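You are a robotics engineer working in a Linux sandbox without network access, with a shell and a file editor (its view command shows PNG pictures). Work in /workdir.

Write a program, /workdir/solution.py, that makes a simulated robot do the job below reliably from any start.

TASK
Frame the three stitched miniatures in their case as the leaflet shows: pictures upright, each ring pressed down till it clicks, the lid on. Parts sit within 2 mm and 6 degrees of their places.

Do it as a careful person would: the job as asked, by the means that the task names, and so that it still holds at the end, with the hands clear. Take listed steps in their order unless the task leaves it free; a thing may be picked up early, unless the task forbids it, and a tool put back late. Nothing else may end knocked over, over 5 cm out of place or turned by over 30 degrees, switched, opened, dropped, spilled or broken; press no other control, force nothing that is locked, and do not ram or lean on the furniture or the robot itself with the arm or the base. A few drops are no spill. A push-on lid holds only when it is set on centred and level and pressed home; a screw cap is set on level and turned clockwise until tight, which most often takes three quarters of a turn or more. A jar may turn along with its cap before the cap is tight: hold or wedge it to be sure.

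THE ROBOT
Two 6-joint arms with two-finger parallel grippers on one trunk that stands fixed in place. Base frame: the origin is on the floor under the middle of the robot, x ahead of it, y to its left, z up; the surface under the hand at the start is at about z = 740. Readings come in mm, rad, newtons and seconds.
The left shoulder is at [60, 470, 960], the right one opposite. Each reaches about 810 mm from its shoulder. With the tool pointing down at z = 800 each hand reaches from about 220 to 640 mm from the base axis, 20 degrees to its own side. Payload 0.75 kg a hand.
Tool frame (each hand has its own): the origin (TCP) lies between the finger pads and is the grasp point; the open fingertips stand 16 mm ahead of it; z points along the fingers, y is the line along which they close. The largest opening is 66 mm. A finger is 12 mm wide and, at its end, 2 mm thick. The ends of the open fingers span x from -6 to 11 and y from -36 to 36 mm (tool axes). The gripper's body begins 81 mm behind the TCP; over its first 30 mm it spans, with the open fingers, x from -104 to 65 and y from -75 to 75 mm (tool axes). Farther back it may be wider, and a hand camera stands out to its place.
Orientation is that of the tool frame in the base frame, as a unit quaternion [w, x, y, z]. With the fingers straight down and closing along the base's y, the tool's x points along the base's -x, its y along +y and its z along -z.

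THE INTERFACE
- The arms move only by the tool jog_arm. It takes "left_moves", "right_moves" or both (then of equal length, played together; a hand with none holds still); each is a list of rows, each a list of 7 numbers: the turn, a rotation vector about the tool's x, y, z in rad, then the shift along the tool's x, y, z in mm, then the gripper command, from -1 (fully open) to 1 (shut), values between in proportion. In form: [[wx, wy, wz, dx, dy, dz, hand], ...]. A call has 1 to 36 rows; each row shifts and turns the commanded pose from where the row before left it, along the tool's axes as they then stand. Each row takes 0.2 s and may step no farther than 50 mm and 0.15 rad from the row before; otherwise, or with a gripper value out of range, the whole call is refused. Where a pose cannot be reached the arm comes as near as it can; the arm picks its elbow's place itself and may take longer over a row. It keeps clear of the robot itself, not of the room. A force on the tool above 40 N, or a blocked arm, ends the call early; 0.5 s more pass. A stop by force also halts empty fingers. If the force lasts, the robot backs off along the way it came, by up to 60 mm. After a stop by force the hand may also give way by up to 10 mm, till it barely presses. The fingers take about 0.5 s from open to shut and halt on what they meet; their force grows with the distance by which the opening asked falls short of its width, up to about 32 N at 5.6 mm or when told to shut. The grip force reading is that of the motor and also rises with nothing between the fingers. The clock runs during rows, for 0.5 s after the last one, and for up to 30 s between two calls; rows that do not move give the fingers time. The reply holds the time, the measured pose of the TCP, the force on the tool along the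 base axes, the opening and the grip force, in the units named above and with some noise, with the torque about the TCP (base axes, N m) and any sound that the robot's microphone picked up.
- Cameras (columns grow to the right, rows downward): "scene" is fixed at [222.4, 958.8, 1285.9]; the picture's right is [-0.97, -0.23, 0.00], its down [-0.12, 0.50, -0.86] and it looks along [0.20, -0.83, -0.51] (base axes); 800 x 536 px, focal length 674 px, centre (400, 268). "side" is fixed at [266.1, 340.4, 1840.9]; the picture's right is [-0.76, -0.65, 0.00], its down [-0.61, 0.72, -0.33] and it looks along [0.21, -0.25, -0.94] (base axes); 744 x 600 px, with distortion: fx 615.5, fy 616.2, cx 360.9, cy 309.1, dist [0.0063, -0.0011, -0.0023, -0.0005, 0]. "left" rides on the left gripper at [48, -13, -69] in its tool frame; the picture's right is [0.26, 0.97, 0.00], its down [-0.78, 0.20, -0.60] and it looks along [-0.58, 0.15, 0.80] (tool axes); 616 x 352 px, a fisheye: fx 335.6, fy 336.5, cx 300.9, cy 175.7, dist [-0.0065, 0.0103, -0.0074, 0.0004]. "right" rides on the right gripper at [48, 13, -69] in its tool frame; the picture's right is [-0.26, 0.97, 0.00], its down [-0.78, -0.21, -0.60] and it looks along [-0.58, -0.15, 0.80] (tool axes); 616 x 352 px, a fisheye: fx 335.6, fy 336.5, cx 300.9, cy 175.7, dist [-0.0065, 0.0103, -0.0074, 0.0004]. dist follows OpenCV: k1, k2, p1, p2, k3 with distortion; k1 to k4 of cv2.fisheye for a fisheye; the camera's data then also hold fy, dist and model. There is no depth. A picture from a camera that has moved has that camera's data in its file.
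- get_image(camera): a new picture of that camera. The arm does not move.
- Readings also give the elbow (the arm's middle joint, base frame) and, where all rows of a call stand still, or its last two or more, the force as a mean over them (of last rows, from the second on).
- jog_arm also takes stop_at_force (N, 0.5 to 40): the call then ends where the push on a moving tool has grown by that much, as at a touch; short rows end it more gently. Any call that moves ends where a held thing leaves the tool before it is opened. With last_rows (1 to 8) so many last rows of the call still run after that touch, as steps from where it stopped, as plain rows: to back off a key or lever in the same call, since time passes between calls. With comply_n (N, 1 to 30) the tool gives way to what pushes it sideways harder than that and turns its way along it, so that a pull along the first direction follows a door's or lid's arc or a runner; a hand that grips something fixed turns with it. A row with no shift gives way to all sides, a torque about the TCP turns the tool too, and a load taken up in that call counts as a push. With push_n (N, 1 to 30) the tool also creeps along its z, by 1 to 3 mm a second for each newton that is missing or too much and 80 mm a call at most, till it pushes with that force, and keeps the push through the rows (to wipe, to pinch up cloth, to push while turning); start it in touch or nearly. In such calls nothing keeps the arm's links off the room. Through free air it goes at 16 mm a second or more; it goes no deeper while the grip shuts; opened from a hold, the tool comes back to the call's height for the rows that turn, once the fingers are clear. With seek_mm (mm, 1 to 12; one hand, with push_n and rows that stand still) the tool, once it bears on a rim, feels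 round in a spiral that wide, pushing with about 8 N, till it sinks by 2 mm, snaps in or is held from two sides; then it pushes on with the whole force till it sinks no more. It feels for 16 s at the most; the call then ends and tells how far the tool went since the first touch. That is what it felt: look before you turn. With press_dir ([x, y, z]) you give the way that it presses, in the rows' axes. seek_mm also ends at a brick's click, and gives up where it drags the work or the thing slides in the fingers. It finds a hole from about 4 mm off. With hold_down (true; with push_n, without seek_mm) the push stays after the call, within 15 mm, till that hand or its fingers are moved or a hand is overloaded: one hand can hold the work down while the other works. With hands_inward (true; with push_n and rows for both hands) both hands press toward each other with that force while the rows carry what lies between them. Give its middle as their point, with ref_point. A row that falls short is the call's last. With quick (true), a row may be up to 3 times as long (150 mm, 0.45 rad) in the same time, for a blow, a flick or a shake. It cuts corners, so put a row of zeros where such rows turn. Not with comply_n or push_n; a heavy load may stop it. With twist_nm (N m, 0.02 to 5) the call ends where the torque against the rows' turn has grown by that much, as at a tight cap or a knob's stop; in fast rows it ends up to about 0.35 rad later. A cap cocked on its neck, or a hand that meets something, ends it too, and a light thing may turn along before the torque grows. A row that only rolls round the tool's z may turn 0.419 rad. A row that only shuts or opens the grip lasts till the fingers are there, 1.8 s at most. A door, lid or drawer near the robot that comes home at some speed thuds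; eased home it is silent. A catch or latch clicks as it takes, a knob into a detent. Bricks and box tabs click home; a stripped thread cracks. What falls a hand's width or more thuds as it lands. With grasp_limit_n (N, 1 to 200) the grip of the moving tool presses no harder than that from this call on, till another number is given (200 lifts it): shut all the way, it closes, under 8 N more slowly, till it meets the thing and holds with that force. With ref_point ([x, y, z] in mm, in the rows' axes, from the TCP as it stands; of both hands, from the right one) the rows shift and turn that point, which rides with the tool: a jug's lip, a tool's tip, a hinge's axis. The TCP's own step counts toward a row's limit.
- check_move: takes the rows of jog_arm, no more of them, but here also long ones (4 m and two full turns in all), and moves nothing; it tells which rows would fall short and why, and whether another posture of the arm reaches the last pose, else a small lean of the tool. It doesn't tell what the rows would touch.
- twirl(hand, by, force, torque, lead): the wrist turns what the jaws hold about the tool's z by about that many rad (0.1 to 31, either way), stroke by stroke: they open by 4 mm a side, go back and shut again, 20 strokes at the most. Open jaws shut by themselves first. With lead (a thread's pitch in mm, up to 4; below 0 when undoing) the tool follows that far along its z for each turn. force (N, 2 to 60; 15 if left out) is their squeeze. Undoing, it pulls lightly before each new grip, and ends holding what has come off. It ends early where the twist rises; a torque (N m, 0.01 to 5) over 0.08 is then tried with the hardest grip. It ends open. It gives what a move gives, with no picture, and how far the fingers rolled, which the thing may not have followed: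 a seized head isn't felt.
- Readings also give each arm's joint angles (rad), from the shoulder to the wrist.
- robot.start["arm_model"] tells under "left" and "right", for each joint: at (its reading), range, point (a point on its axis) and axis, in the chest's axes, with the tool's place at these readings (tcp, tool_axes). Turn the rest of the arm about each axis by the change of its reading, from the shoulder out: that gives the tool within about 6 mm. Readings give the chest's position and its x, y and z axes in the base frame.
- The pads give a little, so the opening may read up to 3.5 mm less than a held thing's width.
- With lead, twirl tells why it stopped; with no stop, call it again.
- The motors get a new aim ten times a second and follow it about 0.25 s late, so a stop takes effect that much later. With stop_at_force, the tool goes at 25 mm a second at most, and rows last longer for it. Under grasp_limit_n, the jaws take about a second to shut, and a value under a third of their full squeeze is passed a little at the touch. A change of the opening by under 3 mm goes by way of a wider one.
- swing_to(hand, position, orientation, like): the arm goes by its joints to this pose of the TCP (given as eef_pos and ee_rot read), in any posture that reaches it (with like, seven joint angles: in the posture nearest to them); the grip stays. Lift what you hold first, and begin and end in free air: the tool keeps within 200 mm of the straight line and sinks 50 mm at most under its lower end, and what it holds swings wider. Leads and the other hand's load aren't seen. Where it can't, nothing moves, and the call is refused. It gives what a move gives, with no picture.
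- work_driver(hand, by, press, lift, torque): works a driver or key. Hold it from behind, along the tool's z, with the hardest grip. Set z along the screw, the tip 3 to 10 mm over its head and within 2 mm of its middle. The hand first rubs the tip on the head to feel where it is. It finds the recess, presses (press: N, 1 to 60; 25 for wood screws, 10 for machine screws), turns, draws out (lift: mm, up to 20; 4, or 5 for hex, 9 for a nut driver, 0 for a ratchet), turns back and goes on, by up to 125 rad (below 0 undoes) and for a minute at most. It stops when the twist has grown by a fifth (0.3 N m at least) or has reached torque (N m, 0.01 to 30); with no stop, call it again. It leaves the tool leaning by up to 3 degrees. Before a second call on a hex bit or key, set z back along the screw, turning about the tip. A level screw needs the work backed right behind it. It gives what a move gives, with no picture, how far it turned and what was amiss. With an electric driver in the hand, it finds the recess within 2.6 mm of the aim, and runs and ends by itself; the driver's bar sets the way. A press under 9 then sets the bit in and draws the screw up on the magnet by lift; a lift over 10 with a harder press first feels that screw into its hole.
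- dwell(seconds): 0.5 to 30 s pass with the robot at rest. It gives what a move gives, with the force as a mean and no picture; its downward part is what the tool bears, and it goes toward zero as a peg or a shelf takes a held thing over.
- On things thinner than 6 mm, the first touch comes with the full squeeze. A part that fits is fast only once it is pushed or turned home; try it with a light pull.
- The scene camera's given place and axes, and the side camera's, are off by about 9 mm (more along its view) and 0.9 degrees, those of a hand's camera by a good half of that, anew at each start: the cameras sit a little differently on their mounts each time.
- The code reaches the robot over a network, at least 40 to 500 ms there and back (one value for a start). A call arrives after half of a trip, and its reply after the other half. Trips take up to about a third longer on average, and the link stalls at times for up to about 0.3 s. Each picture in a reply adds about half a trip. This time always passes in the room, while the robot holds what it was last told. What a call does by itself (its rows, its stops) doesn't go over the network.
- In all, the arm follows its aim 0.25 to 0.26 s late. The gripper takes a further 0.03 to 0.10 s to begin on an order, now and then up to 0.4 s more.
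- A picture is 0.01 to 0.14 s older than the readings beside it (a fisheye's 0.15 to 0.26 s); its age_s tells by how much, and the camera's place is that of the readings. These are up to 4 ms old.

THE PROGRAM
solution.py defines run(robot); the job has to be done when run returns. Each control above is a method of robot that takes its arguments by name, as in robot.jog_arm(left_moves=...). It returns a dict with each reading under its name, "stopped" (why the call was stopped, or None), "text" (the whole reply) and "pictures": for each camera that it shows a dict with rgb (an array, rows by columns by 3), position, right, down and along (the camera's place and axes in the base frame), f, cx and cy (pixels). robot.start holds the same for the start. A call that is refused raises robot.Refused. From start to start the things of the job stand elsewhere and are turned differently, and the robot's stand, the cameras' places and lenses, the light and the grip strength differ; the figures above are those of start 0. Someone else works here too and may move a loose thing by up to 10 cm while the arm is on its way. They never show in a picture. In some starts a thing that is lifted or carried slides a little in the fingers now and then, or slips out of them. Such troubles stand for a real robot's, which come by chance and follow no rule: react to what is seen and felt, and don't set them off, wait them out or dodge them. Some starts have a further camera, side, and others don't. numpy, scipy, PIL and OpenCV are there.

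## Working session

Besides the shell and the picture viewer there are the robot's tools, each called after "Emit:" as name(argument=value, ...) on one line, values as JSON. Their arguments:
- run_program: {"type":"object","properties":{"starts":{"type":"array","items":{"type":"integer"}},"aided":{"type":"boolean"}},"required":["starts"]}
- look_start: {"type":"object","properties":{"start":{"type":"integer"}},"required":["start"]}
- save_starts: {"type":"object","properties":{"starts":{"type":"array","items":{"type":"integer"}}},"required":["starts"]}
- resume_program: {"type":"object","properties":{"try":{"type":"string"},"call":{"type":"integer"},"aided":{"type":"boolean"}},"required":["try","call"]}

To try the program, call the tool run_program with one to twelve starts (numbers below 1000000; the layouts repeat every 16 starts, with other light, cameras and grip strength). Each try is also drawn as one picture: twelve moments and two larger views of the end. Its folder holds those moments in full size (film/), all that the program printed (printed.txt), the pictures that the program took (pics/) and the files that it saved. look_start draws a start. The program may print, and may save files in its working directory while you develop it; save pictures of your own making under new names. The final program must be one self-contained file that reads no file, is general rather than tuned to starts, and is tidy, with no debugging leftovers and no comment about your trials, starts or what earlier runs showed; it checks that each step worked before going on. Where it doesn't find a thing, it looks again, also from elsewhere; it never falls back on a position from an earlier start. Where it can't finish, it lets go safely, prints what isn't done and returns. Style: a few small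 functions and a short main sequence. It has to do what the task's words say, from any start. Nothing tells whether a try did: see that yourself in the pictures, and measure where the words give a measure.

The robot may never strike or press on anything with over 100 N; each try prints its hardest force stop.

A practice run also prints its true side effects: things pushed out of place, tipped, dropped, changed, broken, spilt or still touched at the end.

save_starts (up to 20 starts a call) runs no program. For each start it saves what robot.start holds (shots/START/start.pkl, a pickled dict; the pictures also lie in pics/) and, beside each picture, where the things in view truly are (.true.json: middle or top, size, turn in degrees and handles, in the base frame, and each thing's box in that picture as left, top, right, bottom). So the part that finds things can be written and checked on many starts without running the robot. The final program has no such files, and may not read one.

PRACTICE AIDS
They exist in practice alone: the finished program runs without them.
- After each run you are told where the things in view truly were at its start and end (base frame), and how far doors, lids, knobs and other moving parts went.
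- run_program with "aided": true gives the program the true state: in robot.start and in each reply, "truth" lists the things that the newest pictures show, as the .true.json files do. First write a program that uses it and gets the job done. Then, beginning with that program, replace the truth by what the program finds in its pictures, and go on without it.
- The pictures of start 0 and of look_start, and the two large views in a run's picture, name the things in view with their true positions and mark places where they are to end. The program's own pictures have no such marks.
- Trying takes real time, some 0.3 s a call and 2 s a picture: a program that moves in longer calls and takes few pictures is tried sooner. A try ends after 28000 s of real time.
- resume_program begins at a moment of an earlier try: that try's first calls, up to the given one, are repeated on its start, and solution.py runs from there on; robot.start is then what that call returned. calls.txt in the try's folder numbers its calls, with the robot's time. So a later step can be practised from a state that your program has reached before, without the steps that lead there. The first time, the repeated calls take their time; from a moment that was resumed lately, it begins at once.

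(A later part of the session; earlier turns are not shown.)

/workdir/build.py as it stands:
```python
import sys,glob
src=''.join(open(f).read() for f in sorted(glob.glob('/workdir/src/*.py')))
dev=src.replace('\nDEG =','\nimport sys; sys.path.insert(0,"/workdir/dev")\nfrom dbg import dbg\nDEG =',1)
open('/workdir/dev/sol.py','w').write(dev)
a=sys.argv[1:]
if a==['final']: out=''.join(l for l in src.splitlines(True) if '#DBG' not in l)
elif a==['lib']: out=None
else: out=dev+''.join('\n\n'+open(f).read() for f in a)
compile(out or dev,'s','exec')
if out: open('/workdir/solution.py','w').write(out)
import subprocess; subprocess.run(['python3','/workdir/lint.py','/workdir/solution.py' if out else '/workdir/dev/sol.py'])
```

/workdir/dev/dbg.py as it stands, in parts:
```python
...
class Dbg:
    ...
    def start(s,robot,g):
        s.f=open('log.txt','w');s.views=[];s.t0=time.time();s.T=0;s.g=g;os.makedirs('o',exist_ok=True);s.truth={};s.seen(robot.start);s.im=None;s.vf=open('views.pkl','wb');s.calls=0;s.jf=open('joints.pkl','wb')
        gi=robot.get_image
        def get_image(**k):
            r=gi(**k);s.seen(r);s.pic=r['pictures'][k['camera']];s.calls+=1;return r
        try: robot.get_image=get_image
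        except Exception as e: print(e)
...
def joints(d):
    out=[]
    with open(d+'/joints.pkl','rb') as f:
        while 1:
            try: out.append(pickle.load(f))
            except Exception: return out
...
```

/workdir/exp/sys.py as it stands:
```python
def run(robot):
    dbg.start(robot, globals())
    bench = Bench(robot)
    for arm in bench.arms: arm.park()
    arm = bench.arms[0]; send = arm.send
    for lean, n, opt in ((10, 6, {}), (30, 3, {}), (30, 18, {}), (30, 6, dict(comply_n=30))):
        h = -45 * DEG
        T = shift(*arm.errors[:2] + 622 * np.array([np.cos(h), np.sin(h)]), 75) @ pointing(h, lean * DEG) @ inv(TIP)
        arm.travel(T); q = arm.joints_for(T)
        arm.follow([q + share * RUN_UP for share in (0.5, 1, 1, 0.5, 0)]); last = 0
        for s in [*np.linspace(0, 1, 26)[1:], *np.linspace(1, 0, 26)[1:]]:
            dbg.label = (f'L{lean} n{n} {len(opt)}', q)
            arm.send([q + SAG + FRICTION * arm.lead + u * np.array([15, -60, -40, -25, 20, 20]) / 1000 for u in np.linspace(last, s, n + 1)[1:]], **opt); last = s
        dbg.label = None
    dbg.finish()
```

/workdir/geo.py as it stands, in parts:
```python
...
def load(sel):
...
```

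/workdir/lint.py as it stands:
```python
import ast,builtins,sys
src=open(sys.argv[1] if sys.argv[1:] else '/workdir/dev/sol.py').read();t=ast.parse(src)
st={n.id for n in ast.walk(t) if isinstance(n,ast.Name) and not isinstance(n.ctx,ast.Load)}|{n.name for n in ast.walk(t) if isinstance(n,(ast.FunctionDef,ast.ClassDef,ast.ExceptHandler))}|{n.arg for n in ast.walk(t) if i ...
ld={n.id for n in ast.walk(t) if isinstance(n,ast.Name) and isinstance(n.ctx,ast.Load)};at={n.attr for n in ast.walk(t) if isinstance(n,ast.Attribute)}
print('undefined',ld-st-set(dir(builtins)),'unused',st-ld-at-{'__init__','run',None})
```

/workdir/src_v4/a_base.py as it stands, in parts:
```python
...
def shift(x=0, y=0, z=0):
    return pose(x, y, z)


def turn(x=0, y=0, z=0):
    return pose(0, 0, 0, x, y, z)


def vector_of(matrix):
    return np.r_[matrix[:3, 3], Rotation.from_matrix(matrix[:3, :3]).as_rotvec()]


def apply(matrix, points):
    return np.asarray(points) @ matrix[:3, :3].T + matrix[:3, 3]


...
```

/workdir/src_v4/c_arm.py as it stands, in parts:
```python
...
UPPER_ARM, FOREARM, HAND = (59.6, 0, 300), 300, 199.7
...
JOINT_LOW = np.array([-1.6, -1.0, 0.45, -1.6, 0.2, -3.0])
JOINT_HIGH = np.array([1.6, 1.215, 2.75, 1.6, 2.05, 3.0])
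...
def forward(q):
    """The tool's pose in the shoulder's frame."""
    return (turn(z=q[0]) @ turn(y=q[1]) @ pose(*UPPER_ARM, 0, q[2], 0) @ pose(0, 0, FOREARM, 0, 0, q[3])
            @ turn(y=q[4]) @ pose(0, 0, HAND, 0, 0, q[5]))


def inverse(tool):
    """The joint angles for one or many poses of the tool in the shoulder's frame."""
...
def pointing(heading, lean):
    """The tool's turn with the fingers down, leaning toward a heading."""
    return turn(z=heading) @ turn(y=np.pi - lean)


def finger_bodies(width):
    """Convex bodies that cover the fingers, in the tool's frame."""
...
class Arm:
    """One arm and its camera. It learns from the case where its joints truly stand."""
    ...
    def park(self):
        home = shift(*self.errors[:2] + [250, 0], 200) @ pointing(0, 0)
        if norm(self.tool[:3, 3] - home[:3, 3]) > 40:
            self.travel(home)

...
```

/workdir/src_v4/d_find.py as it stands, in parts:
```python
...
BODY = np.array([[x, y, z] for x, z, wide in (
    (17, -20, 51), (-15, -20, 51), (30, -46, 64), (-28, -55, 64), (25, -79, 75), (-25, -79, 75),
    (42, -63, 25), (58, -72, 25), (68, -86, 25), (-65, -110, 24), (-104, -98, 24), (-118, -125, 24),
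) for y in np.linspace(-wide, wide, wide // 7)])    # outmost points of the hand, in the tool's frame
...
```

```bash
cd /workdir && grep -v " gap " runs/023_start21/log.txt | sed -n '100,200p' | cut -c1-220; cat hdr.py; cat tplan.py
```

```text
 529  341 c174 v62 PLAN square back right 1.58 lean 25.00 [0.0 -68.0 15.0 -0.0 0.0 0.0]
 534  347 c175 v62 anchored [3.7 -2.3 -12.2 -1.2 4.5 1.8]
 540  353 c177 v63 SETBACK it is not where it should be
 554  368 c184 v64 CASE 0.73 [-1.3 0.6 1.2 0.2 0.3 -0.0]
 559  372 c186 v65 refind -0.01 [-195.4 2.1 -10.2 -0.7 -2.1 -0.2]
 560  372 c186 v65 identify [-185.7 -0.9 -3.1]
 565  377 c188 v66 refind -0.00 [-192.1 -0.0 -7.9 -0.1 -0.1 0.5]
 566  377 c188 v66 identify [-185.7 -0.9 -3.1]
 585  396 c194 v68 identify [-246.5 49.0 6.0] square back 0.79 [-248.0 47.0 -9.8 -1.2 0.1 0.3] TRUE[-248.0 47.0 -8.6 0.0 0.0] [4.4 4.9 3.5 0.6 5.4 4.0]
 585  396 c194 v68 PLAN square back right 2.08 lean 25.00 [0.0 -68.0 15.0 -0.0 0.0 90.0]
 590  402 c195 v68 anchored [-2.1 -8.9 -13.3 1.0 6.2 -0.9]
 593  408 c196 v68 NOTE right hand out of reach, approached as far as the arm can: row 22 (row 22: the arm would meet the robot's body; short by 4.0 mm and 0.0 rad)
 593  408 c196 v68 SETBACK a pose was out of reach
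 607  423 c203 v69 CASE 0.72 [-0.3 -0.1 0.6 0.1 0.2 0.0]
 611  427 c205 v70 refind 0.84 [-248.1 47.9 -9.0 0.1 0.2 0.2]
 612  427 c205 v70 identify [-248.0 47.2 -3.8] square back 0.79 [-248.1 47.9 -9.1 0.0 0.2 0.2] TRUE[-248.0 47.0 -8.6 0.0 0.0] [4.2 4.9 3.5 -0.3 5.5 4.2]
 613  427 c205 v70 PLAN square back right 2.44 lean 25.00 [0.0 -68.0 15.0 -0.0 0.0 0.0]
 618  433 c206 v70 anchored [1.0 -8.5 -17.9 -0.7 7.3 -2.0]
 624  439 c208 v71 pre 0.81 [-248.2 47.0 -9.2 -0.1 -0.2 0.1] TRUE[-248.0 47.0 -8.6 0.0 0.0]
 626  441 c209 v71   settle 1 [-0.3 -0.7 -0.5] [1.0 0.9 -3.9 -6.9 2.9 8.0]
 627  441 c210 v72 over 0.80 [-247.9 46.7 -9.1 -0.2 -0.3 0.1] [0.3 -0.6 14.3]
 629  444 c211 v72 NOTE right hand out of reach, approached as far as the arm can: row 4 (row 4: the arm would meet the robot's body; short by 3.0 mm and 0.0 rad)
 629  444 c211 v72 SETBACK a pose was out of reach
 642  458 c218 v73 CASE 0.72 [-0.4 -0.2 0.7 0.1 0.2 -0.0]
 646  462 c220 v74 refind 0.84 [-248.4 48.0 -9.5 0.1 0.2 0.2]
 647  462 c220 v74 identify [-247.9 46.7 -3.1] square back 0.79 [-248.4 48.0 -9.6 0.1 0.2 0.2] TRUE[-248.0 47.0 -8.6 0.0 0.0] [4.3 4.9 3.5 -0.4 5.5 4.2]
 648  462 c220 v74 PLAN square back right 2.47 lean -20.00 [0.0 -68.0 15.0 -0.0 0.0 0.0]
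 652  468 c221 v74 anchored [5.0 -6.6 -11.9 -5.7 0.9 10.1]
 657  475 c223 v75 pre 0.91 [-247.7 47.4 -9.3 -0.2 -0.1 0.1] TRUE[-248.0 47.0 -8.6 0.0 0.0]
 659  477 c224 v75   settle 1 [0.5 0.6 -1.3] [-0.1 -1.8 -1.5 -0.7 4.3 1.8]
 660  477 c225 v76 over 0.92 [-247.8 47.0 -9.5 0.0 -0.2 0.2] [0.6 1.8 14.0]
 661  478 c226 v76 NOTE right hand out of reach, approached as far as the arm can: row 1 (row 1: the arm would meet the robot's body; short by 3.0 mm and 0.0 rad)
 661  478 c226 v76 SETBACK a pose was out of reach
 676  493 c233 v77 CASE 0.72 [-0.0 -0.4 0.9 0.1 0.2 -0.0]
 680  498 c235 v78 refind 0.85 [-248.3 47.6 -9.0 0.0 0.2 0.2]
 681  498 c235 v78 identify [-247.8 47.0 -3.5] square back 0.81 [-248.3 47.6 -9.1 -0.0 0.1 0.2] TRUE[-248.0 47.0 -8.6 0.0 0.0] [4.4 4.9 3.5 -0.1 5.5 4.1]
 682  498 c235 v78 PLAN square back right 2.74 lean 25.00 [0.0 -68.0 15.0 -0.0 0.0 90.0]
 687  504 c236 v78 anchored [1.7 -16.1 -14.3 -1.7 4.7 0.8]
 692  510 c238 v79 pre 0.84 [-247.9 47.4 -9.3 -0.1 0.0 0.1] TRUE[-248.0 47.0 -8.6 0.0 0.0]
 693  512 c239 v79 NOTE right hand out of reach, approached as far as the arm can: row 1 (row 1: the arm would meet the robot's body; short by 16.0 mm and 0.017 rad)
 693  512 c239 v79 SETBACK a pose was out of reach
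 709  526 c246 v80 CASE 0.71 [-0.3 -0.3 0.7 0.1 0.2 -0.0]
 713  530 c248 v81 refind 0.85 [-248.1 47.8 -8.7 0.1 0.2 0.2]
 715  530 c248 v81 identify [-247.9 47.4 -3.3] square back 0.81 [-248.1 47.8 -8.8 0.0 0.1 0.2] TRUE[-248.0 47.0 -8.6 0.0 0.0] [4.2 4.9 3.5 -0.5 5.5 4.2]
 715  530 c248 v81 PLAN square back right 2.76 lean -20.00 [0.0 -68.0 15.0 -0.0 0.0 90.0]
 720  537 c249 v81 anchored [4.3 -2.0 -16.1 -1.2 7.9 5.2]
 728  545 c251 v82 pre 0.91 [-247.9 47.1 -9.3 -0.5 0.0 0.2] TRUE[-248.0 47.0 -8.6 0.0 0.0]
 730  547 c252 v82 NOTE right hand out of reach, approached as far as the arm can: row 5 (row 5: the arm would meet the robot's body; short by 5.0 mm and 0.0 rad)
 730  547 c252 v82 SETBACK a pose was out of reach
 744  565 c259 v83 CASE 0.71 [-0.2 -0.4 0.7 0.1 0.2 0.0]
 748  569 c261 v84 refind 0.84 [-248.5 48.2 -9.4 0.2 0.3 0.2]
 749  569 c261 v84 identify [-247.9 47.2 -3.3] square back 0.80 [-248.4 48.1 -9.5 0.1 0.2 0.2] TRUE[-248.0 47.0 -8.6 0.0 0.0] [4.5 4.9 3.5 -0.3 5.5 4.2]
 749  569 c261 v84 PLAN square back right 3.14 lean 25.00 [0.0 -68.0 15.0 -0.0 0.0 0.0]
 754  575 c262 v84 anchored [-0.7 -8.9 -8.1 -7.5 1.8 0.0]
 759  581 c264 v85 pre 0.82 [-248.2 47.2 -9.1 -0.2 -0.3 0.1] TRUE[-248.0 47.0 -8.6 0.0 0.0]
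 761  583 c265 v85   settle 1 [-0.8 -2.0 1.7] [-1.0 4.0 -7.9 4.5 3.5 0.7]
 763  583 c266 v86 over 0.81 [-248.0 46.9 -9.1 -0.1 -0.2 0.1] [-0.3 -1.9 16.5]
 765  587 c268 v86 NOTE right hand out of reach, approached as far as the arm can: row 4 (row 4: the arm would meet the robot's body; short by 6.0 mm and 0.0 rad)
 765  587 c268 v86 SETBACK a pose was out of reach
 781  602 c275 v87 CASE 0.72 [-0.4 -0.3 0.6 0.0 0.2 -0.0]
 786  606 c277 v88 refind 0.84 [-248.3 47.9 -9.1 0.1 0.2 0.2]
 787  606 c277 v88 identify [-248.1 46.9 -3.1] square back 0.80 [-248.2 47.9 -9.2 0.0 0.1 0.2] TRUE[-248.0 47.0 -8.6 0.0 0.0] [3.8 4.9 3.6 -0.6 5.6 4.3]
 788  606 c277 v88 PLAN square back right 3.18 lean -20.00 [0.0 -68.0 15.0 -0.0 0.0 0.0]
 793  612 c278 v88 anchored [5.4 -13.2 -15.6 -6.0 5.1 6.8]
 800  619 c280 v89 pre 0.91 [-247.6 47.3 -9.0 0.1 0.1 0.1] TRUE[-248.0 47.0 -8.6 0.0 0.0]
 801  621 c281 v89   settle 1 [-0.7 -0.0 -0.5] [-0.4 -0.1 -1.3 2.6 -0.0 -0.8]
 803  621 c282 v90 over 0.92 [-247.7 47.0 -9.5 -0.0 -0.0 0.1] [-0.8 1.1 15.2]
 804  623 c283 v90 NOTE right hand out of reach, approached as far as the arm can: row 1 (row 1: the arm would meet the robot's body; short by 3.0 mm and 0.0 rad)
 804  623 c283 v90 SETBACK a pose was out of reach
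 819  638 c290 v91 CASE 0.72 [-0.3 -0.2 0.6 0.0 0.2 -0.0]
 823  642 c292 v92 refind 0.83 [-248.3 47.8 -9.1 0.0 0.1 0.3]
 824  642 c292 v92 identify [-247.7 47.0 -3.5] square back 0.78 [-248.2 47.7 -9.2 -0.0 0.0 0.3] TRUE[-248.0 47.0 -8.6 0.0 0.0] [4.3 4.9 3.5 -0.5 5.5 4.1]
 826  642 c292 v92 PLAN square back left 3.40 lean -5.00 [-185.0 0.0 -9.0 -0.0 0.0 45.0]
 828  642 c292 v92 anchored [2.1 -5.2 -7.1 1.6 4.5 4.7]
 833  649 c294 v93 pre 0.88 [-248.1 47.5 -9.3 0.1 -0.3 0.3] TRUE[-248.0 47.0 -8.6 0.0 0.0]
 834  651 c295 v93   settle 1 [-0.5 -0.8 2.5] [1.7 3.6 -3.8 -0.0 1.9 1.7]
 837  651 c296 v94 over 0.87 [-247.7 47.7 -9.5 0.2 -0.5 0.3] [-0.2 -1.3 17.8]
 838  654 c297 v94   settle 1 [1.1 0.7 0.5] [-0.2 4.8 -4.7 -0.3 1.9 -0.8]
 840  654 c298 v95 at 0.85 [-248.0 47.6 -9.7 0.2 -0.4 0.3] [1.5 0.5 0.7]
 843  655 c299 v95 width 49.40 50.00 26.70
 847  657 c301 v96 held 0.81 [-1.4 -0.0 -0.1 -0.0 -0.1 0.2] 49.40
 868  672 c310 v98 refind 0.86 [-184.6 -1.7 -9.0 0.1 0.1 45.1]
 869  672 c310 v98 identify [-185.0 0.0 -3.0] square back 0.83 [-184.5 -1.7 -9.1 0.1 0.0 45.1] TRUE[-184.0 -2.0 -8.6 0.0 45.0] [4.9 4.9 3.5 1.4 5.4 4.0]
 869  672 c310 v98 PLAN square back right 1.52 lean 25.00 [0.0 -68.0 15.0 -0.0 0.0 0.0]
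 874  678 c311 v98 anchored [0.2 -10.3 -5.2 -0.3 9.4 -0.0]
 881  685 c313 v99 pre 0.83 [-184.2 -2.5 -8.8 0.0 -0.3 44.8] TRUE[-184.0 -2.0 -8.6 0.0 45.0]
 883  687 c314 v99   settle 1 [1.4 -0.4 0.3] [0.9 0.8 -2.2 3.4 1.9 0.4]
 886  687 c315 v100 over 0.85 [-184.3 -2.6 -8.9 0.0 -0.3 44.9] [1.8 -1.5 15.5]
 890  693 c318 v100   settle 3 [-0.0 -0.2 -0.5] [-0.6 -3.4 1.2 2.3 0.7 3.2]
 892  693 c319 v101 at 0.81 [-184.0 -2.8 -9.2 -0.0 -0.3 44.8] [0.4 -0.1 -0.1]
 894  695 c320 v101 width 49.30 50.00 26.50
 899  696 c322 v102 held 0.82 [-0.0 0.4 1.0 -0.0 0.0 -0.0] 49.30
 906  700 c324 v103   M seat 0.80 [0.2 -4.4 13.9 -0.3 0.8 -0.0] p2.9 F [-7.0 -5.9 2.2] case 0.69 [-0.3 -0.1 -0.1 -0.1 -0.2 -0.1] TRUE[0.0 -72.0 28.4 1.0 0.0]
 919  710 c329 v103   settle 5 [0.1 -0.2 0.1] [-1.3 -2.4 -2.1 5.9 0.2 0.3]
 922  710 c330 v104   M line_up 0.82 [1.6 1.0 8.5 0.4 -0.3 0.0] p2.9 F [-1.1 -0.8 2.7] case 0.69 [-0.1 -0.2 -0.4 -0.2 -0.4 -0.2] TRUE[2.0 -67.0 23.4 1.0 0.0]
 928  713 c333 v105   M enter 0.83 [0.6 0.2 2.8 0.2 -0.1 -0.1] p2.8 F [-3.4 -2.4 2.7] case 0.74 [-0.0 -0.2 -0.0 -0.1 -0.3 -0.1] TRUE[1.0 -68.0 17.4 0.0 0.0]
 931  716 c334 v105   home [0.2 0.6 0.7] [0.5 -0.1 7.3]
 932  716 c335 v106   M press 0.83 [0.6 0.2 1.0 0.4 0.0 -0.4] p2.8 F [0.5 -0.1 7.3] case 0.73 [-0.3 0.1 -0.2 -0.1 -0.3 -0.1] TRUE[1.0 -67.0 16.4 1.0 0.0]
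 940  722 c340 v107 RELEASED square back 0.90 [0.4 0.3 0.4 -0.1 0.1 -0.3] hi 0.48 TRUE[1.0 -67.0 15.4 0.0 0.0]
 941  722 c340 v107    FLAT 0.87 166.43 [0.4 0.6 0.1 0.0 -0.0 -0.3]
 950  732 c343 v108 refind 0.86 [90.7 -20.6 0.3 -0.1 0.1 -54.1]
import sys; sys.path[:0]=['dev']
import sol as S
from sol import *
from dbg import *
import sys; sys.path[:0]=['dev']
import sol as S
from sol import *
from dbg import *
import json,os
for s in map(int,sys.argv[1:]):
    T={short(t['name']):t for f in('scene','side','left','right') if os.path.exists(f'shots/{s}/pics/000_{f}.true.json') for t in json.load(open(f'shots/{s}/pics/000_{f}.true.json'))['things']}
    class R: start=pickle.load(open(f'shots/{s}/start.pkl','rb'))
    b=Bench(R);c=np.array(T['miniature case']['centre']);o=[];t0=time.time()
    for a in b.arms: a.errors[:2]=a.shoulder[:2,3]-c[:2]
    for p in b.parts:
        t=T[p.name];p.pose=resting_poses(p,np.array(t['centre'])-c,[])[0]@turn(z=(t['yaw']+90)*DEG)
    for p in b.parts:
        w=p.name[:2]+p.kind[0]+':'
        for k in range(4):
            try: pl=choose_plan(b,p)
            except Setback: w+='XXX';break
            if pl.cost>4.5:
                t=p.pose@pl.grip;B=apply(t,BODY);c2=B[:,2]-ground(B,b.others(p));print('  ',s,p.name,fmt(p.pose),'dist',fmt(np.array([a.bearing(p.pose[:3,3])[1] for a in b.arms])),'q',pl.arm.joints_for(t),'crowd',crowding(t[None],span(p,pl.grip),b.others(p)),'body',c2.min().round(),BODY[c2.argmin()],'lid',fmt(b.parts[-1].pose))
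            w+='%s%d(%.1f|%.1f,%.1f)'%(pl.arm.side[0].upper(),np.degrees(np.arcsin(-pl.grip[2,0])).round(),pl.cost,pl.arm.joints_for(p.pose@pl.grip)[2],pl.arm.joints_for(pl.goal@pl.grip)[2]);p.pose=pl.goal
            if BASE.holds(pl.goal[:3,3]): break
            w+='@%d,%d>'%tuple(pl.goal[:2,3])
        p.pose=p.home;p.done=True;o.append(w)
    print(s,*o,'%.0fs'%(time.time()-t0))
if os.environ.get('V'): print(c,[(n,t['centre'],t['yaw']) for n,t in T.items()])
```

```bash
cd /workdir && grep -h "out of reach" runs/*/log.txt | cut -c1-260 | head -40; ls exp
```

```text
 962  702 c372 v103 NOTE left hand out of reach, approached as far as the arm can: row 4 (row 4: joint 2 at its end (1 is at the shoulder); short by 6.0 mm and 0.017 rad)
 962  702 c372 v103 SETBACK a pose was out of reach
 593  408 c196 v68 NOTE right hand out of reach, approached as far as the arm can: row 22 (row 22: the arm would meet the robot's body; short by 4.0 mm and 0.0 rad)
 593  408 c196 v68 SETBACK a pose was out of reach
 629  444 c211 v72 NOTE right hand out of reach, approached as far as the arm can: row 4 (row 4: the arm would meet the robot's body; short by 3.0 mm and 0.0 rad)
 629  444 c211 v72 SETBACK a pose was out of reach
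 661  478 c226 v76 NOTE right hand out of reach, approached as far as the arm can: row 1 (row 1: the arm would meet the robot's body; short by 3.0 mm and 0.0 rad)
 661  478 c226 v76 SETBACK a pose was out of reach
 693  512 c239 v79 NOTE right hand out of reach, approached as far as the arm can: row 1 (row 1: the arm would meet the robot's body; short by 16.0 mm and 0.017 rad)
 693  512 c239 v79 SETBACK a pose was out of reach
 730  547 c252 v82 NOTE right hand out of reach, approached as far as the arm can: row 5 (row 5: the arm would meet the robot's body; short by 5.0 mm and 0.0 rad)
 730  547 c252 v82 SETBACK a pose was out of reach
 765  587 c268 v86 NOTE right hand out of reach, approached as far as the arm can: row 4 (row 4: the arm would meet the robot's body; short by 6.0 mm and 0.0 rad)
 765  587 c268 v86 SETBACK a pose was out of reach
 804  623 c283 v90 NOTE right hand out of reach, approached as far as the arm can: row 1 (row 1: the arm would meet the robot's body; short by 3.0 mm and 0.0 rad)
 804  623 c283 v90 SETBACK a pose was out of reach
geo.py
play.py
sys.py
views.py
```

```bash
cd /workdir && cat > t.py <<'E'
from hdr import *
J=joints('runs/023_start21')
for j in J:
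    if j['c'] in (196,211,226,239,252,268,283, 209,224,265,281,297,299):
        sh=shift(60,470*(1 if j['side']=='left' else -1),960)
        T=sh@forward(j['aim']);R=sh@forward(j['read'])
        B=apply(T,BODY);q=j['aim']
        wrist=apply(T,[0,0,-HAND]);el=apply(sh@turn(z=q[0])@turn(y=q[1]),UPPER_ARM)
        print(j['c'],j['side'],'tcp',T[:3,3],'read',R[:3,3],'x',T[:3,0],'z',T[:3,2],'minx',B[B[:,0].argmin()],BODY[B[:,0].argmin()],'wrist',wrist,'el',el)
E
python3 t.py; grep -n "centre" -m3 runs/023_start21/*.txt | head; ls runs/023_start21 runs/023_start21/film
```

```text
196 right tcp [236.94  82.37 794.78] read [237.2  77.8 791.9] x [-0.9   0.01 -0.43] z [ 0.43  0.   -0.9 ] minx [138.37  57.79 843.  ] [ 68. -25. -86.] wrist [151.1   81.64 975.09] el [ 105.56 -194.15 1084.02]
209 right tcp [253.8   79.87 781.67] read [251.5  77.3 776.8] x [-0.02 -0.9  -0.44] z [ 0.02  0.44 -0.9 ] minx [177.09  24.61 841.28] [ 25.  75. -79.] wrist [250.43  -7.04 961.43] el [ 156.38 -235.69 1131.36]
211 right tcp [254.25  80.13 767.2 ] read [251.9  82.  769.4] x [-0.02 -0.9  -0.43] z [ 0.02  0.43 -0.9 ] minx [177.33  25.11 826.74] [ 25.  75. -79.] wrist [250.34  -6.4  947.14] el [ 158.17 -230.89 1123.52]
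224 right tcp [253.62  75.03 778.95] read [251.8  73.3 773. ] x [0.02 0.94 0.35] z [ 0.01  0.35 -0.94] minx [177.11  25.41 843.57] [-25. -75. -79.] wrist [250.92   4.58 965.79] el [ 156.07 -231.19 1125.21]
226 right tcp [253.62  74.06 764.49] read [251.6  71.7 765.6] x [0.02 0.93 0.36] z [ 0.01  0.36 -0.93] minx [177.38  24.01 829.08] [-25. -75. -79.] wrist [251.56   2.74 951.  ] el [ 158.17 -227.73 1118.82]
239 right tcp [252.81  80.8  782.46] read [235.5  79.  791.4] x [-0.9   0.03 -0.43] z [ 0.43  0.02 -0.9 ] minx [154.18  56.14 830.52] [ 68. -25. -86.] wrist [167.44  77.56 962.97] el [ 114.21 -193.71 1079.5 ]
252 right tcp [247.03  81.63 779.47] read [246.5  79.9 779.9] x [ 0.94 -0.02  0.35] z [ 0.35  0.01 -0.94] minx [ 92.56  58.27 855.1 ] [-118.   24. -125.] wrist [177.51  78.74 966.65] el [ 119.13 -193.86 1077.47]
265 right tcp [253.72  80.09 782.93] read [250.9  76.2 779.1] x [-0.02 -0.9  -0.43] z [ 0.02  0.43 -0.9 ] minx [176.95  24.99 842.61] [ 25.  75. -79.] wrist [250.28  -6.64 962.78] el [ 156.13 -235.92 1131.8 ]
268 right tcp [253.72  80.32 766.99] read [250.5  81.7 770.9] x [-0.02 -0.9  -0.44] z [ 0.02  0.44 -0.9 ] minx [177.04  25.07 826.63] [ 25.  75. -79.] wrist [250.55  -6.89 946.61] el [ 158.36 -230.96 1123.51]
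281 right tcp [253.14  74.88 778.98] read [250.8  72.5 774. ] x [0.02 0.93 0.36] z [ 0.    0.36 -0.93] minx [177.28  24.64 843.88] [-25. -75. -79.] wrist [252.21   2.84 965.23] el [ 156.79 -231.91 1125.82]
283 right tcp [253.43  74.74 763.8 ] read [251.8  73.6 768. ] x [0.02 0.93 0.36] z [ 0.01  0.36 -0.93] minx [177.31  24.57 828.46] [-25. -75. -79.] wrist [251.78   2.91 950.13] el [ 158.38 -227.4  1118.17]
297 left tcp [255.35  68.73 760.84] read [255.6  72.4 759.1] x [-1.   -0.    0.06] z [-0.06 -0.03 -1.  ] minx [192.12  96.07 849.72] [ 68.  25. -86.] wrist [266.52  74.83 960.13] el [ 165.08  268.94 1165.15]
299 left tcp [255.35  68.73 760.84] read [255.5  72.6 758.6] x [-1.   -0.    0.06] z [-0.06 -0.03 -1.  ] minx [192.12  96.07 849.72] [ 68.  25. -86.] wrist [266.52  74.83 960.13] el [ 165.08  268.94 1165.15]
runs/023_start21:
calls.txt
film
film.png
joints.pkl
log.txt
o
pics
printed.txt
solution.py
views.pkl

runs/023_start21/film:
00_0s.png
01_37s.png
02_86s.png
03_136s.png
04_200s.png
05_313s.png
06_440s.png
07_672s.png
08_791s.png
09_926s.png
10_1141s.png
11_1288s.png
```

View /workdir/start0/pics/000_side.png

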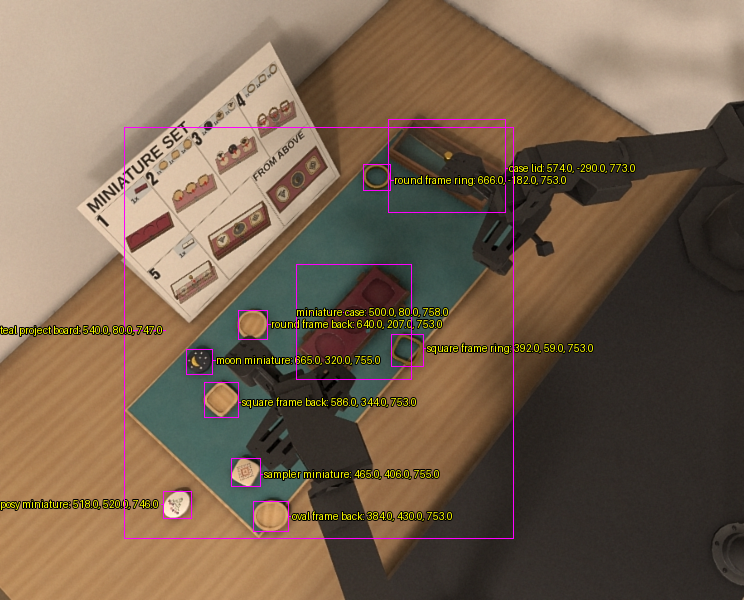

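```bash
cd /workdir && cat > exp/probe.py <<'E'
def run(robot):
    import pickle, time
    out = []
    arms = [Arm(robot, "left"), Arm(robot, "right")]
    dbg.start(robot, globals())
    for arm in arms: arm.park()
    rng = np.random.default_rng(0)
    t0 = time.time()
    for k in range(20000):
        arm = arms[1]
        p = rng.uniform([150, -300, 745], [340, 250, 860])
        h, l, r = rng.uniform(0, 2*np.pi), rng.uniform(0, 0.7), rng.uniform(-np.pi, np.pi)
        T = shift(*p) @ pointing(h, l) @ turn(z=r)
        q = inverse(inv(arm.shoulder) @ T)
        if (q < JOINT_LOW).any() or (q > JOINT_HIGH).any(): continue
        step = vector_of(inv(arm.aim) @ inv(arm.shoulder) @ T)
        try:
            rep = robot.check_move(**{arm.side + "_moves": [[*step[3:].tolist(), *step[:3].tolist(), -1]]})
        except robot.Refused as e:
            print('refused', e); continue
        if len(out) < 2: print(rep.keys())
        out.append((T, q, rep["text"]))
        if len(out) >= 700 or time.time() - t0 > 400: break
    pickle.dump(out, open("probe.pkl", "wb"))
    print(len(out), time.time() - t0)
E
python3 build.py exp/probe.py
```

```text
undefined set() unused {'_'}
```

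Emit:
run_program(starts=[21], aided=true)

```text
start 21: the program ran to its end; ended at 127 s after 702 calls; force stops 0; side effects: none; picture: runs/024_start21/film.png
truly, at the start (base frame, mm): oval frame back middle [373.0, 312.0, 752.0], turned 174.0 degrees; posy miniature middle [591.0, 10.0, 755.0], turned -144.0 degrees; square frame back middle [631.0, 354.0, 753.0], turned -14.0 degrees; sampler miniature middle [649.0, 280.0, 755.0], turned -104.0 degrees; round frame back middle [473.0, 299.0, 753.0], turned 143.0 degrees; moon miniature middle [538.0, 429.0, 753.0], turned 116.0 degrees; case lid middle [570.0, -225.0, 773.0], turned -90.0 degrees; oval frame ring middle [666.0, -126.0, 753.0], turned -105.0 degrees; square frame ring middle [371.0, -50.0, 752.0], turned 149.0 degrees; round frame ring middle [464.0, -379.0, 749.0], turned 30.0 degrees; miniature case middle [500.0, 30.0, 758.0], turned -90.0 degrees; teal project board middle [540.0, 30.0, 747.0], turned -90.0 degrees
truly, at the end (base frame, mm): oval frame back middle [373.0, 312.0, 752.0], turned 174.0 degrees; posy miniature middle [591.0, 10.0, 755.0], turned -144.0 degrees; square frame back middle [631.0, 354.0, 753.0], turned -14.0 degrees; sampler miniature middle [649.0, 280.0, 755.0], turned -104.0 degrees; round frame back middle [473.0, 299.0, 753.0], turned 143.0 degrees; moon miniature middle [538.0, 429.0, 753.0], turned 116.0 degrees; case lid middle [570.0, -225.0, 773.0], turned -90.0 degrees; oval frame ring middle [666.0, -126.0, 753.0], turned -105.0 degrees; square frame ring middle [371.0, -50.0, 752.0], turned 149.0 degrees; round frame ring middle [464.0, -379.0, 749.0], turned 30.0 degrees
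dict_keys(['stopped', 'text', 'right hand would fall short', 'truth', 'pictures'])
dict_keys(['stopped', 'text', 'every row is in reach', 'truth', 'pictures'])
700 198.63389611244202
```

```bash
cd /workdir && cat > t.py <<'E'
from hdr import *
import re,collections
D=pickle.load(open('runs/024_start21/probe.pkl','rb'))
print(collections.Counter(re.sub(r'[-\d.]+','#',d[2])[:160] for d in D).most_common(8))
sh=shift(60,-470,960)
bad=np.array(['body' in d[2] for d in D]);ok=np.array(['every row' in d[2] for d in D])
print(bad.sum(),ok.sum())
T=np.array([d[0] for d in D]);q=np.array([d[1] for d in D])
W=T[:,:3,3]-HAND*T[:,:3,2];E=np.array([apply(sh@turn(z=a[0])@turn(y=a[1]),UPPER_ARM) for a in q])
def sc(x,y,t):
    w,h=400,330;im=np.full((h,w,3),255,np.uint8);x0,x1,y0,y1=x.min(),x.max(),y.min(),y.max()
    for a,b,B,O in zip(x,y,bad,ok): cv2.circle(im,(int(10+(a-x0)/(x1-x0)*(w-20)),int(h-10-(b-y0)/(y1-y0)*(h-30))),2,(0,0,255) if B else (0,160,0) if O else (255,0,0),-1)
    cv2.putText(im,'%s x%.1f..%.1f y%.1f..%.1f'%(t,x0,x1,y0,y1),(3,13),0,0.42,(0,0,0),1);return im
P=T[:,:3,3]
ims=[sc(P[:,0],P[:,1],'tcp xy'),sc(P[:,0],P[:,2],'tcp xz'),sc(W[:,0],W[:,1],'wr xy'),sc(W[:,0],W[:,2],'wr xz'),sc(E[:,0],E[:,1],'el xy'),sc(E[:,1],E[:,2],'el yz'),sc(q[:,0],q[:,1],'q01'),sc(q[:,1],q[:,2],'q12'),sc(q[:,4],q[:,5],'q45')]
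cv2.imwrite('v/a.png',np.vstack([np.hstack(ims[i:i+3]) for i in (0,3,6)]))
E
python3 t.py
```

```text
[('every row is in reach', 385), ("right hand would fall short: row # (row #: the arm would meet the robot's body; short by # mm and # rad; no clear posture reaches the last pose from here)", 150), ("right hand would fall short: row # (row #: the arm would meet the robot's body; short by # mm and # rad; no clear posture reaches the last pose from here; it do", 69), ('right hand would fall short: row # (row #: joint # at its end (# is at the shoulder); short by # mm and # rad; another posture of the arm reaches the last pose)', 62), ('right hand would fall short: row # (row #: joint # at its end (# is at the shoulder); short by # mm and # rad; no clear posture reaches the last pose from here;', 19), ('right hand would fall short: row # (row #: joint # at its end (# is at the shoulder); short by # mm and # rad; no clear posture reaches the last pose from here)', 14), ("right hand would fall short: row # (row #: the arm would meet the robot's body; short by # mm and # rad; another posture of the arm reaches the last pose)", 1)]
220 385
```

View /workdir/v/a.png

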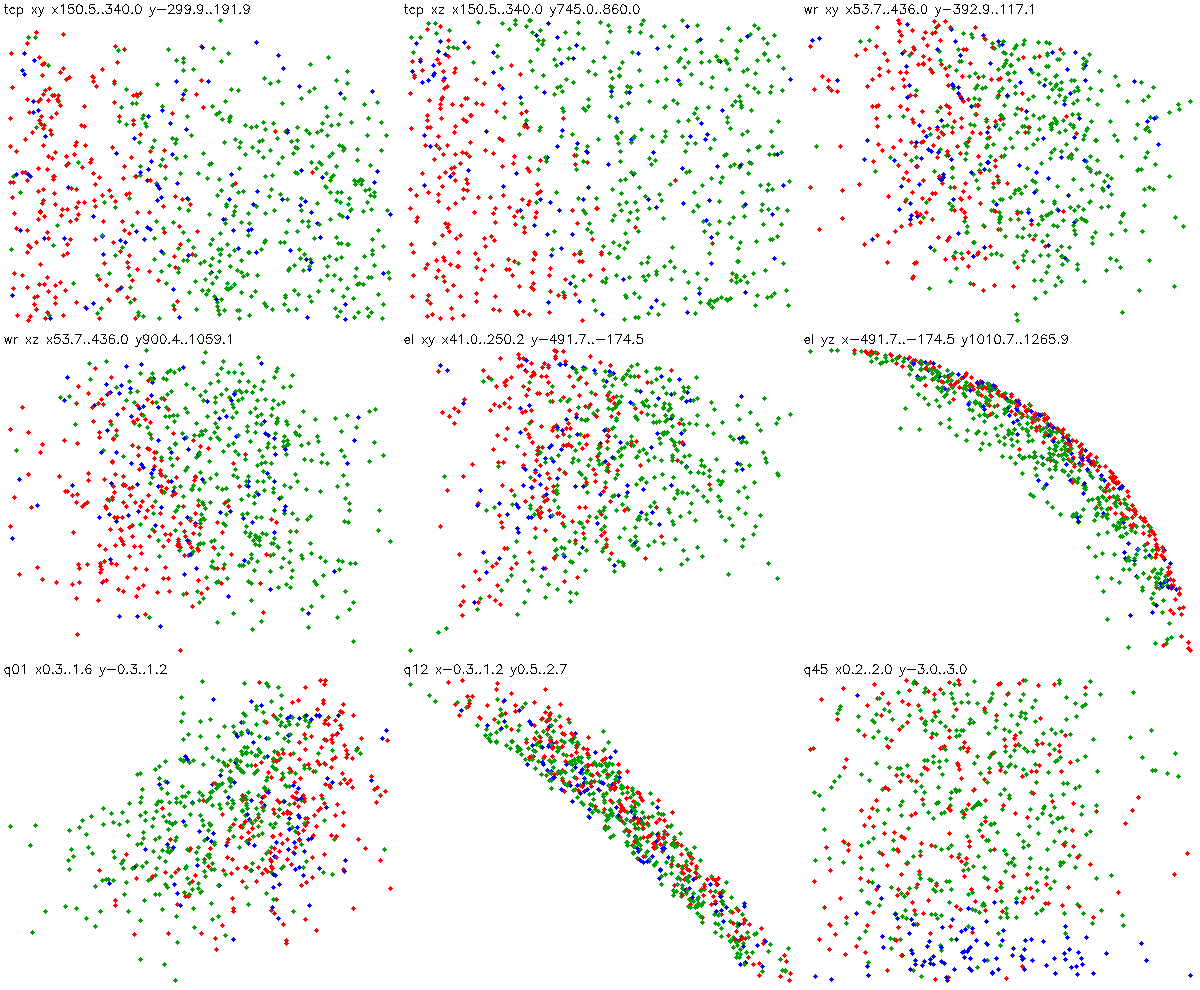

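```bash
cd /workdir && cat > t.py <<'E'
from hdr import *
from scipy.optimize import differential_evolution as de
D=pickle.load(open('runs/024_start21/probe.pkl','rb'))
D=[d for d in D if 'body' in d[2] or 'every row' in d[2]]
bad=np.array(['body' in d[2] for d in D])
T=np.array([d[0] for d in D])
def dist(P,X,Z): 
    a,b=P[...,0]-X,P[...,2]-Z
    return np.where((a<0)&(b<0),np.maximum(a,b),np.hypot(np.maximum(a,0),np.maximum(b,0)))
def pts(p): return np.einsum('nij,kj->nki',T[:,:3,:3],p)+T[:,None,:3,3]
def rep(name,f,b):
    L=lambda v:np.logaddexp(0,f(v)*np.where(bad,1,-1)/2).mean()
    r=de(L,b,seed=1,maxiter=300,popsize=12,tol=1e-4);m=f(r.x);print(name,r.x,r.fun,'errs',((m<0)!=bad).sum(),'worst',m[bad].max(),m[~bad].min())
rep('sphere',lambda v:dist(pts(np.array([[v[0],0,v[1]]])),v[2],v[3]).min(1)-v[4],[(-50,50),(-150,20),(0,300),(600,850),(0,200)])
rep('box',lambda v:dist(pts(np.array([[x,y,z] for x in np.linspace(v[0],v[1],3) for y in (-v[2],0,v[2]) for z in (v[3],v[3]-25,v[3]-50,v[3]-75,v[3]-100)])),v[4],v[5]).min(1)-v[6],[(-130,0),(0,100),(0,100),(-100,30),(0,300),(600,850),(0,80)])
allp=np.vstack([BODY]+list(finger_bodies(66)))
B=pts(allp)
rep('body',lambda v:dist(B,v[0],v[1]).min(1)-v[2],[(0,300),(600,850),(0,120)])
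E
python3 t.py
```

```text
sphere [ -3.99 -48.64 144.6  804.25  93.43] 0.23333663016497838 errs 35 worst 31.22528056954434 -27.651953513774927
box [ -8.18   0.    30.3  -30.5  162.5  832.46  41.33] 0.1348957560052765 errs 26 worst 28.563750151649202 -7.199012533166325
body [160.08 814.38  15.61] 0.053691740804378434 errs 16 worst 4.448976342165885 -8.899483528472217
```

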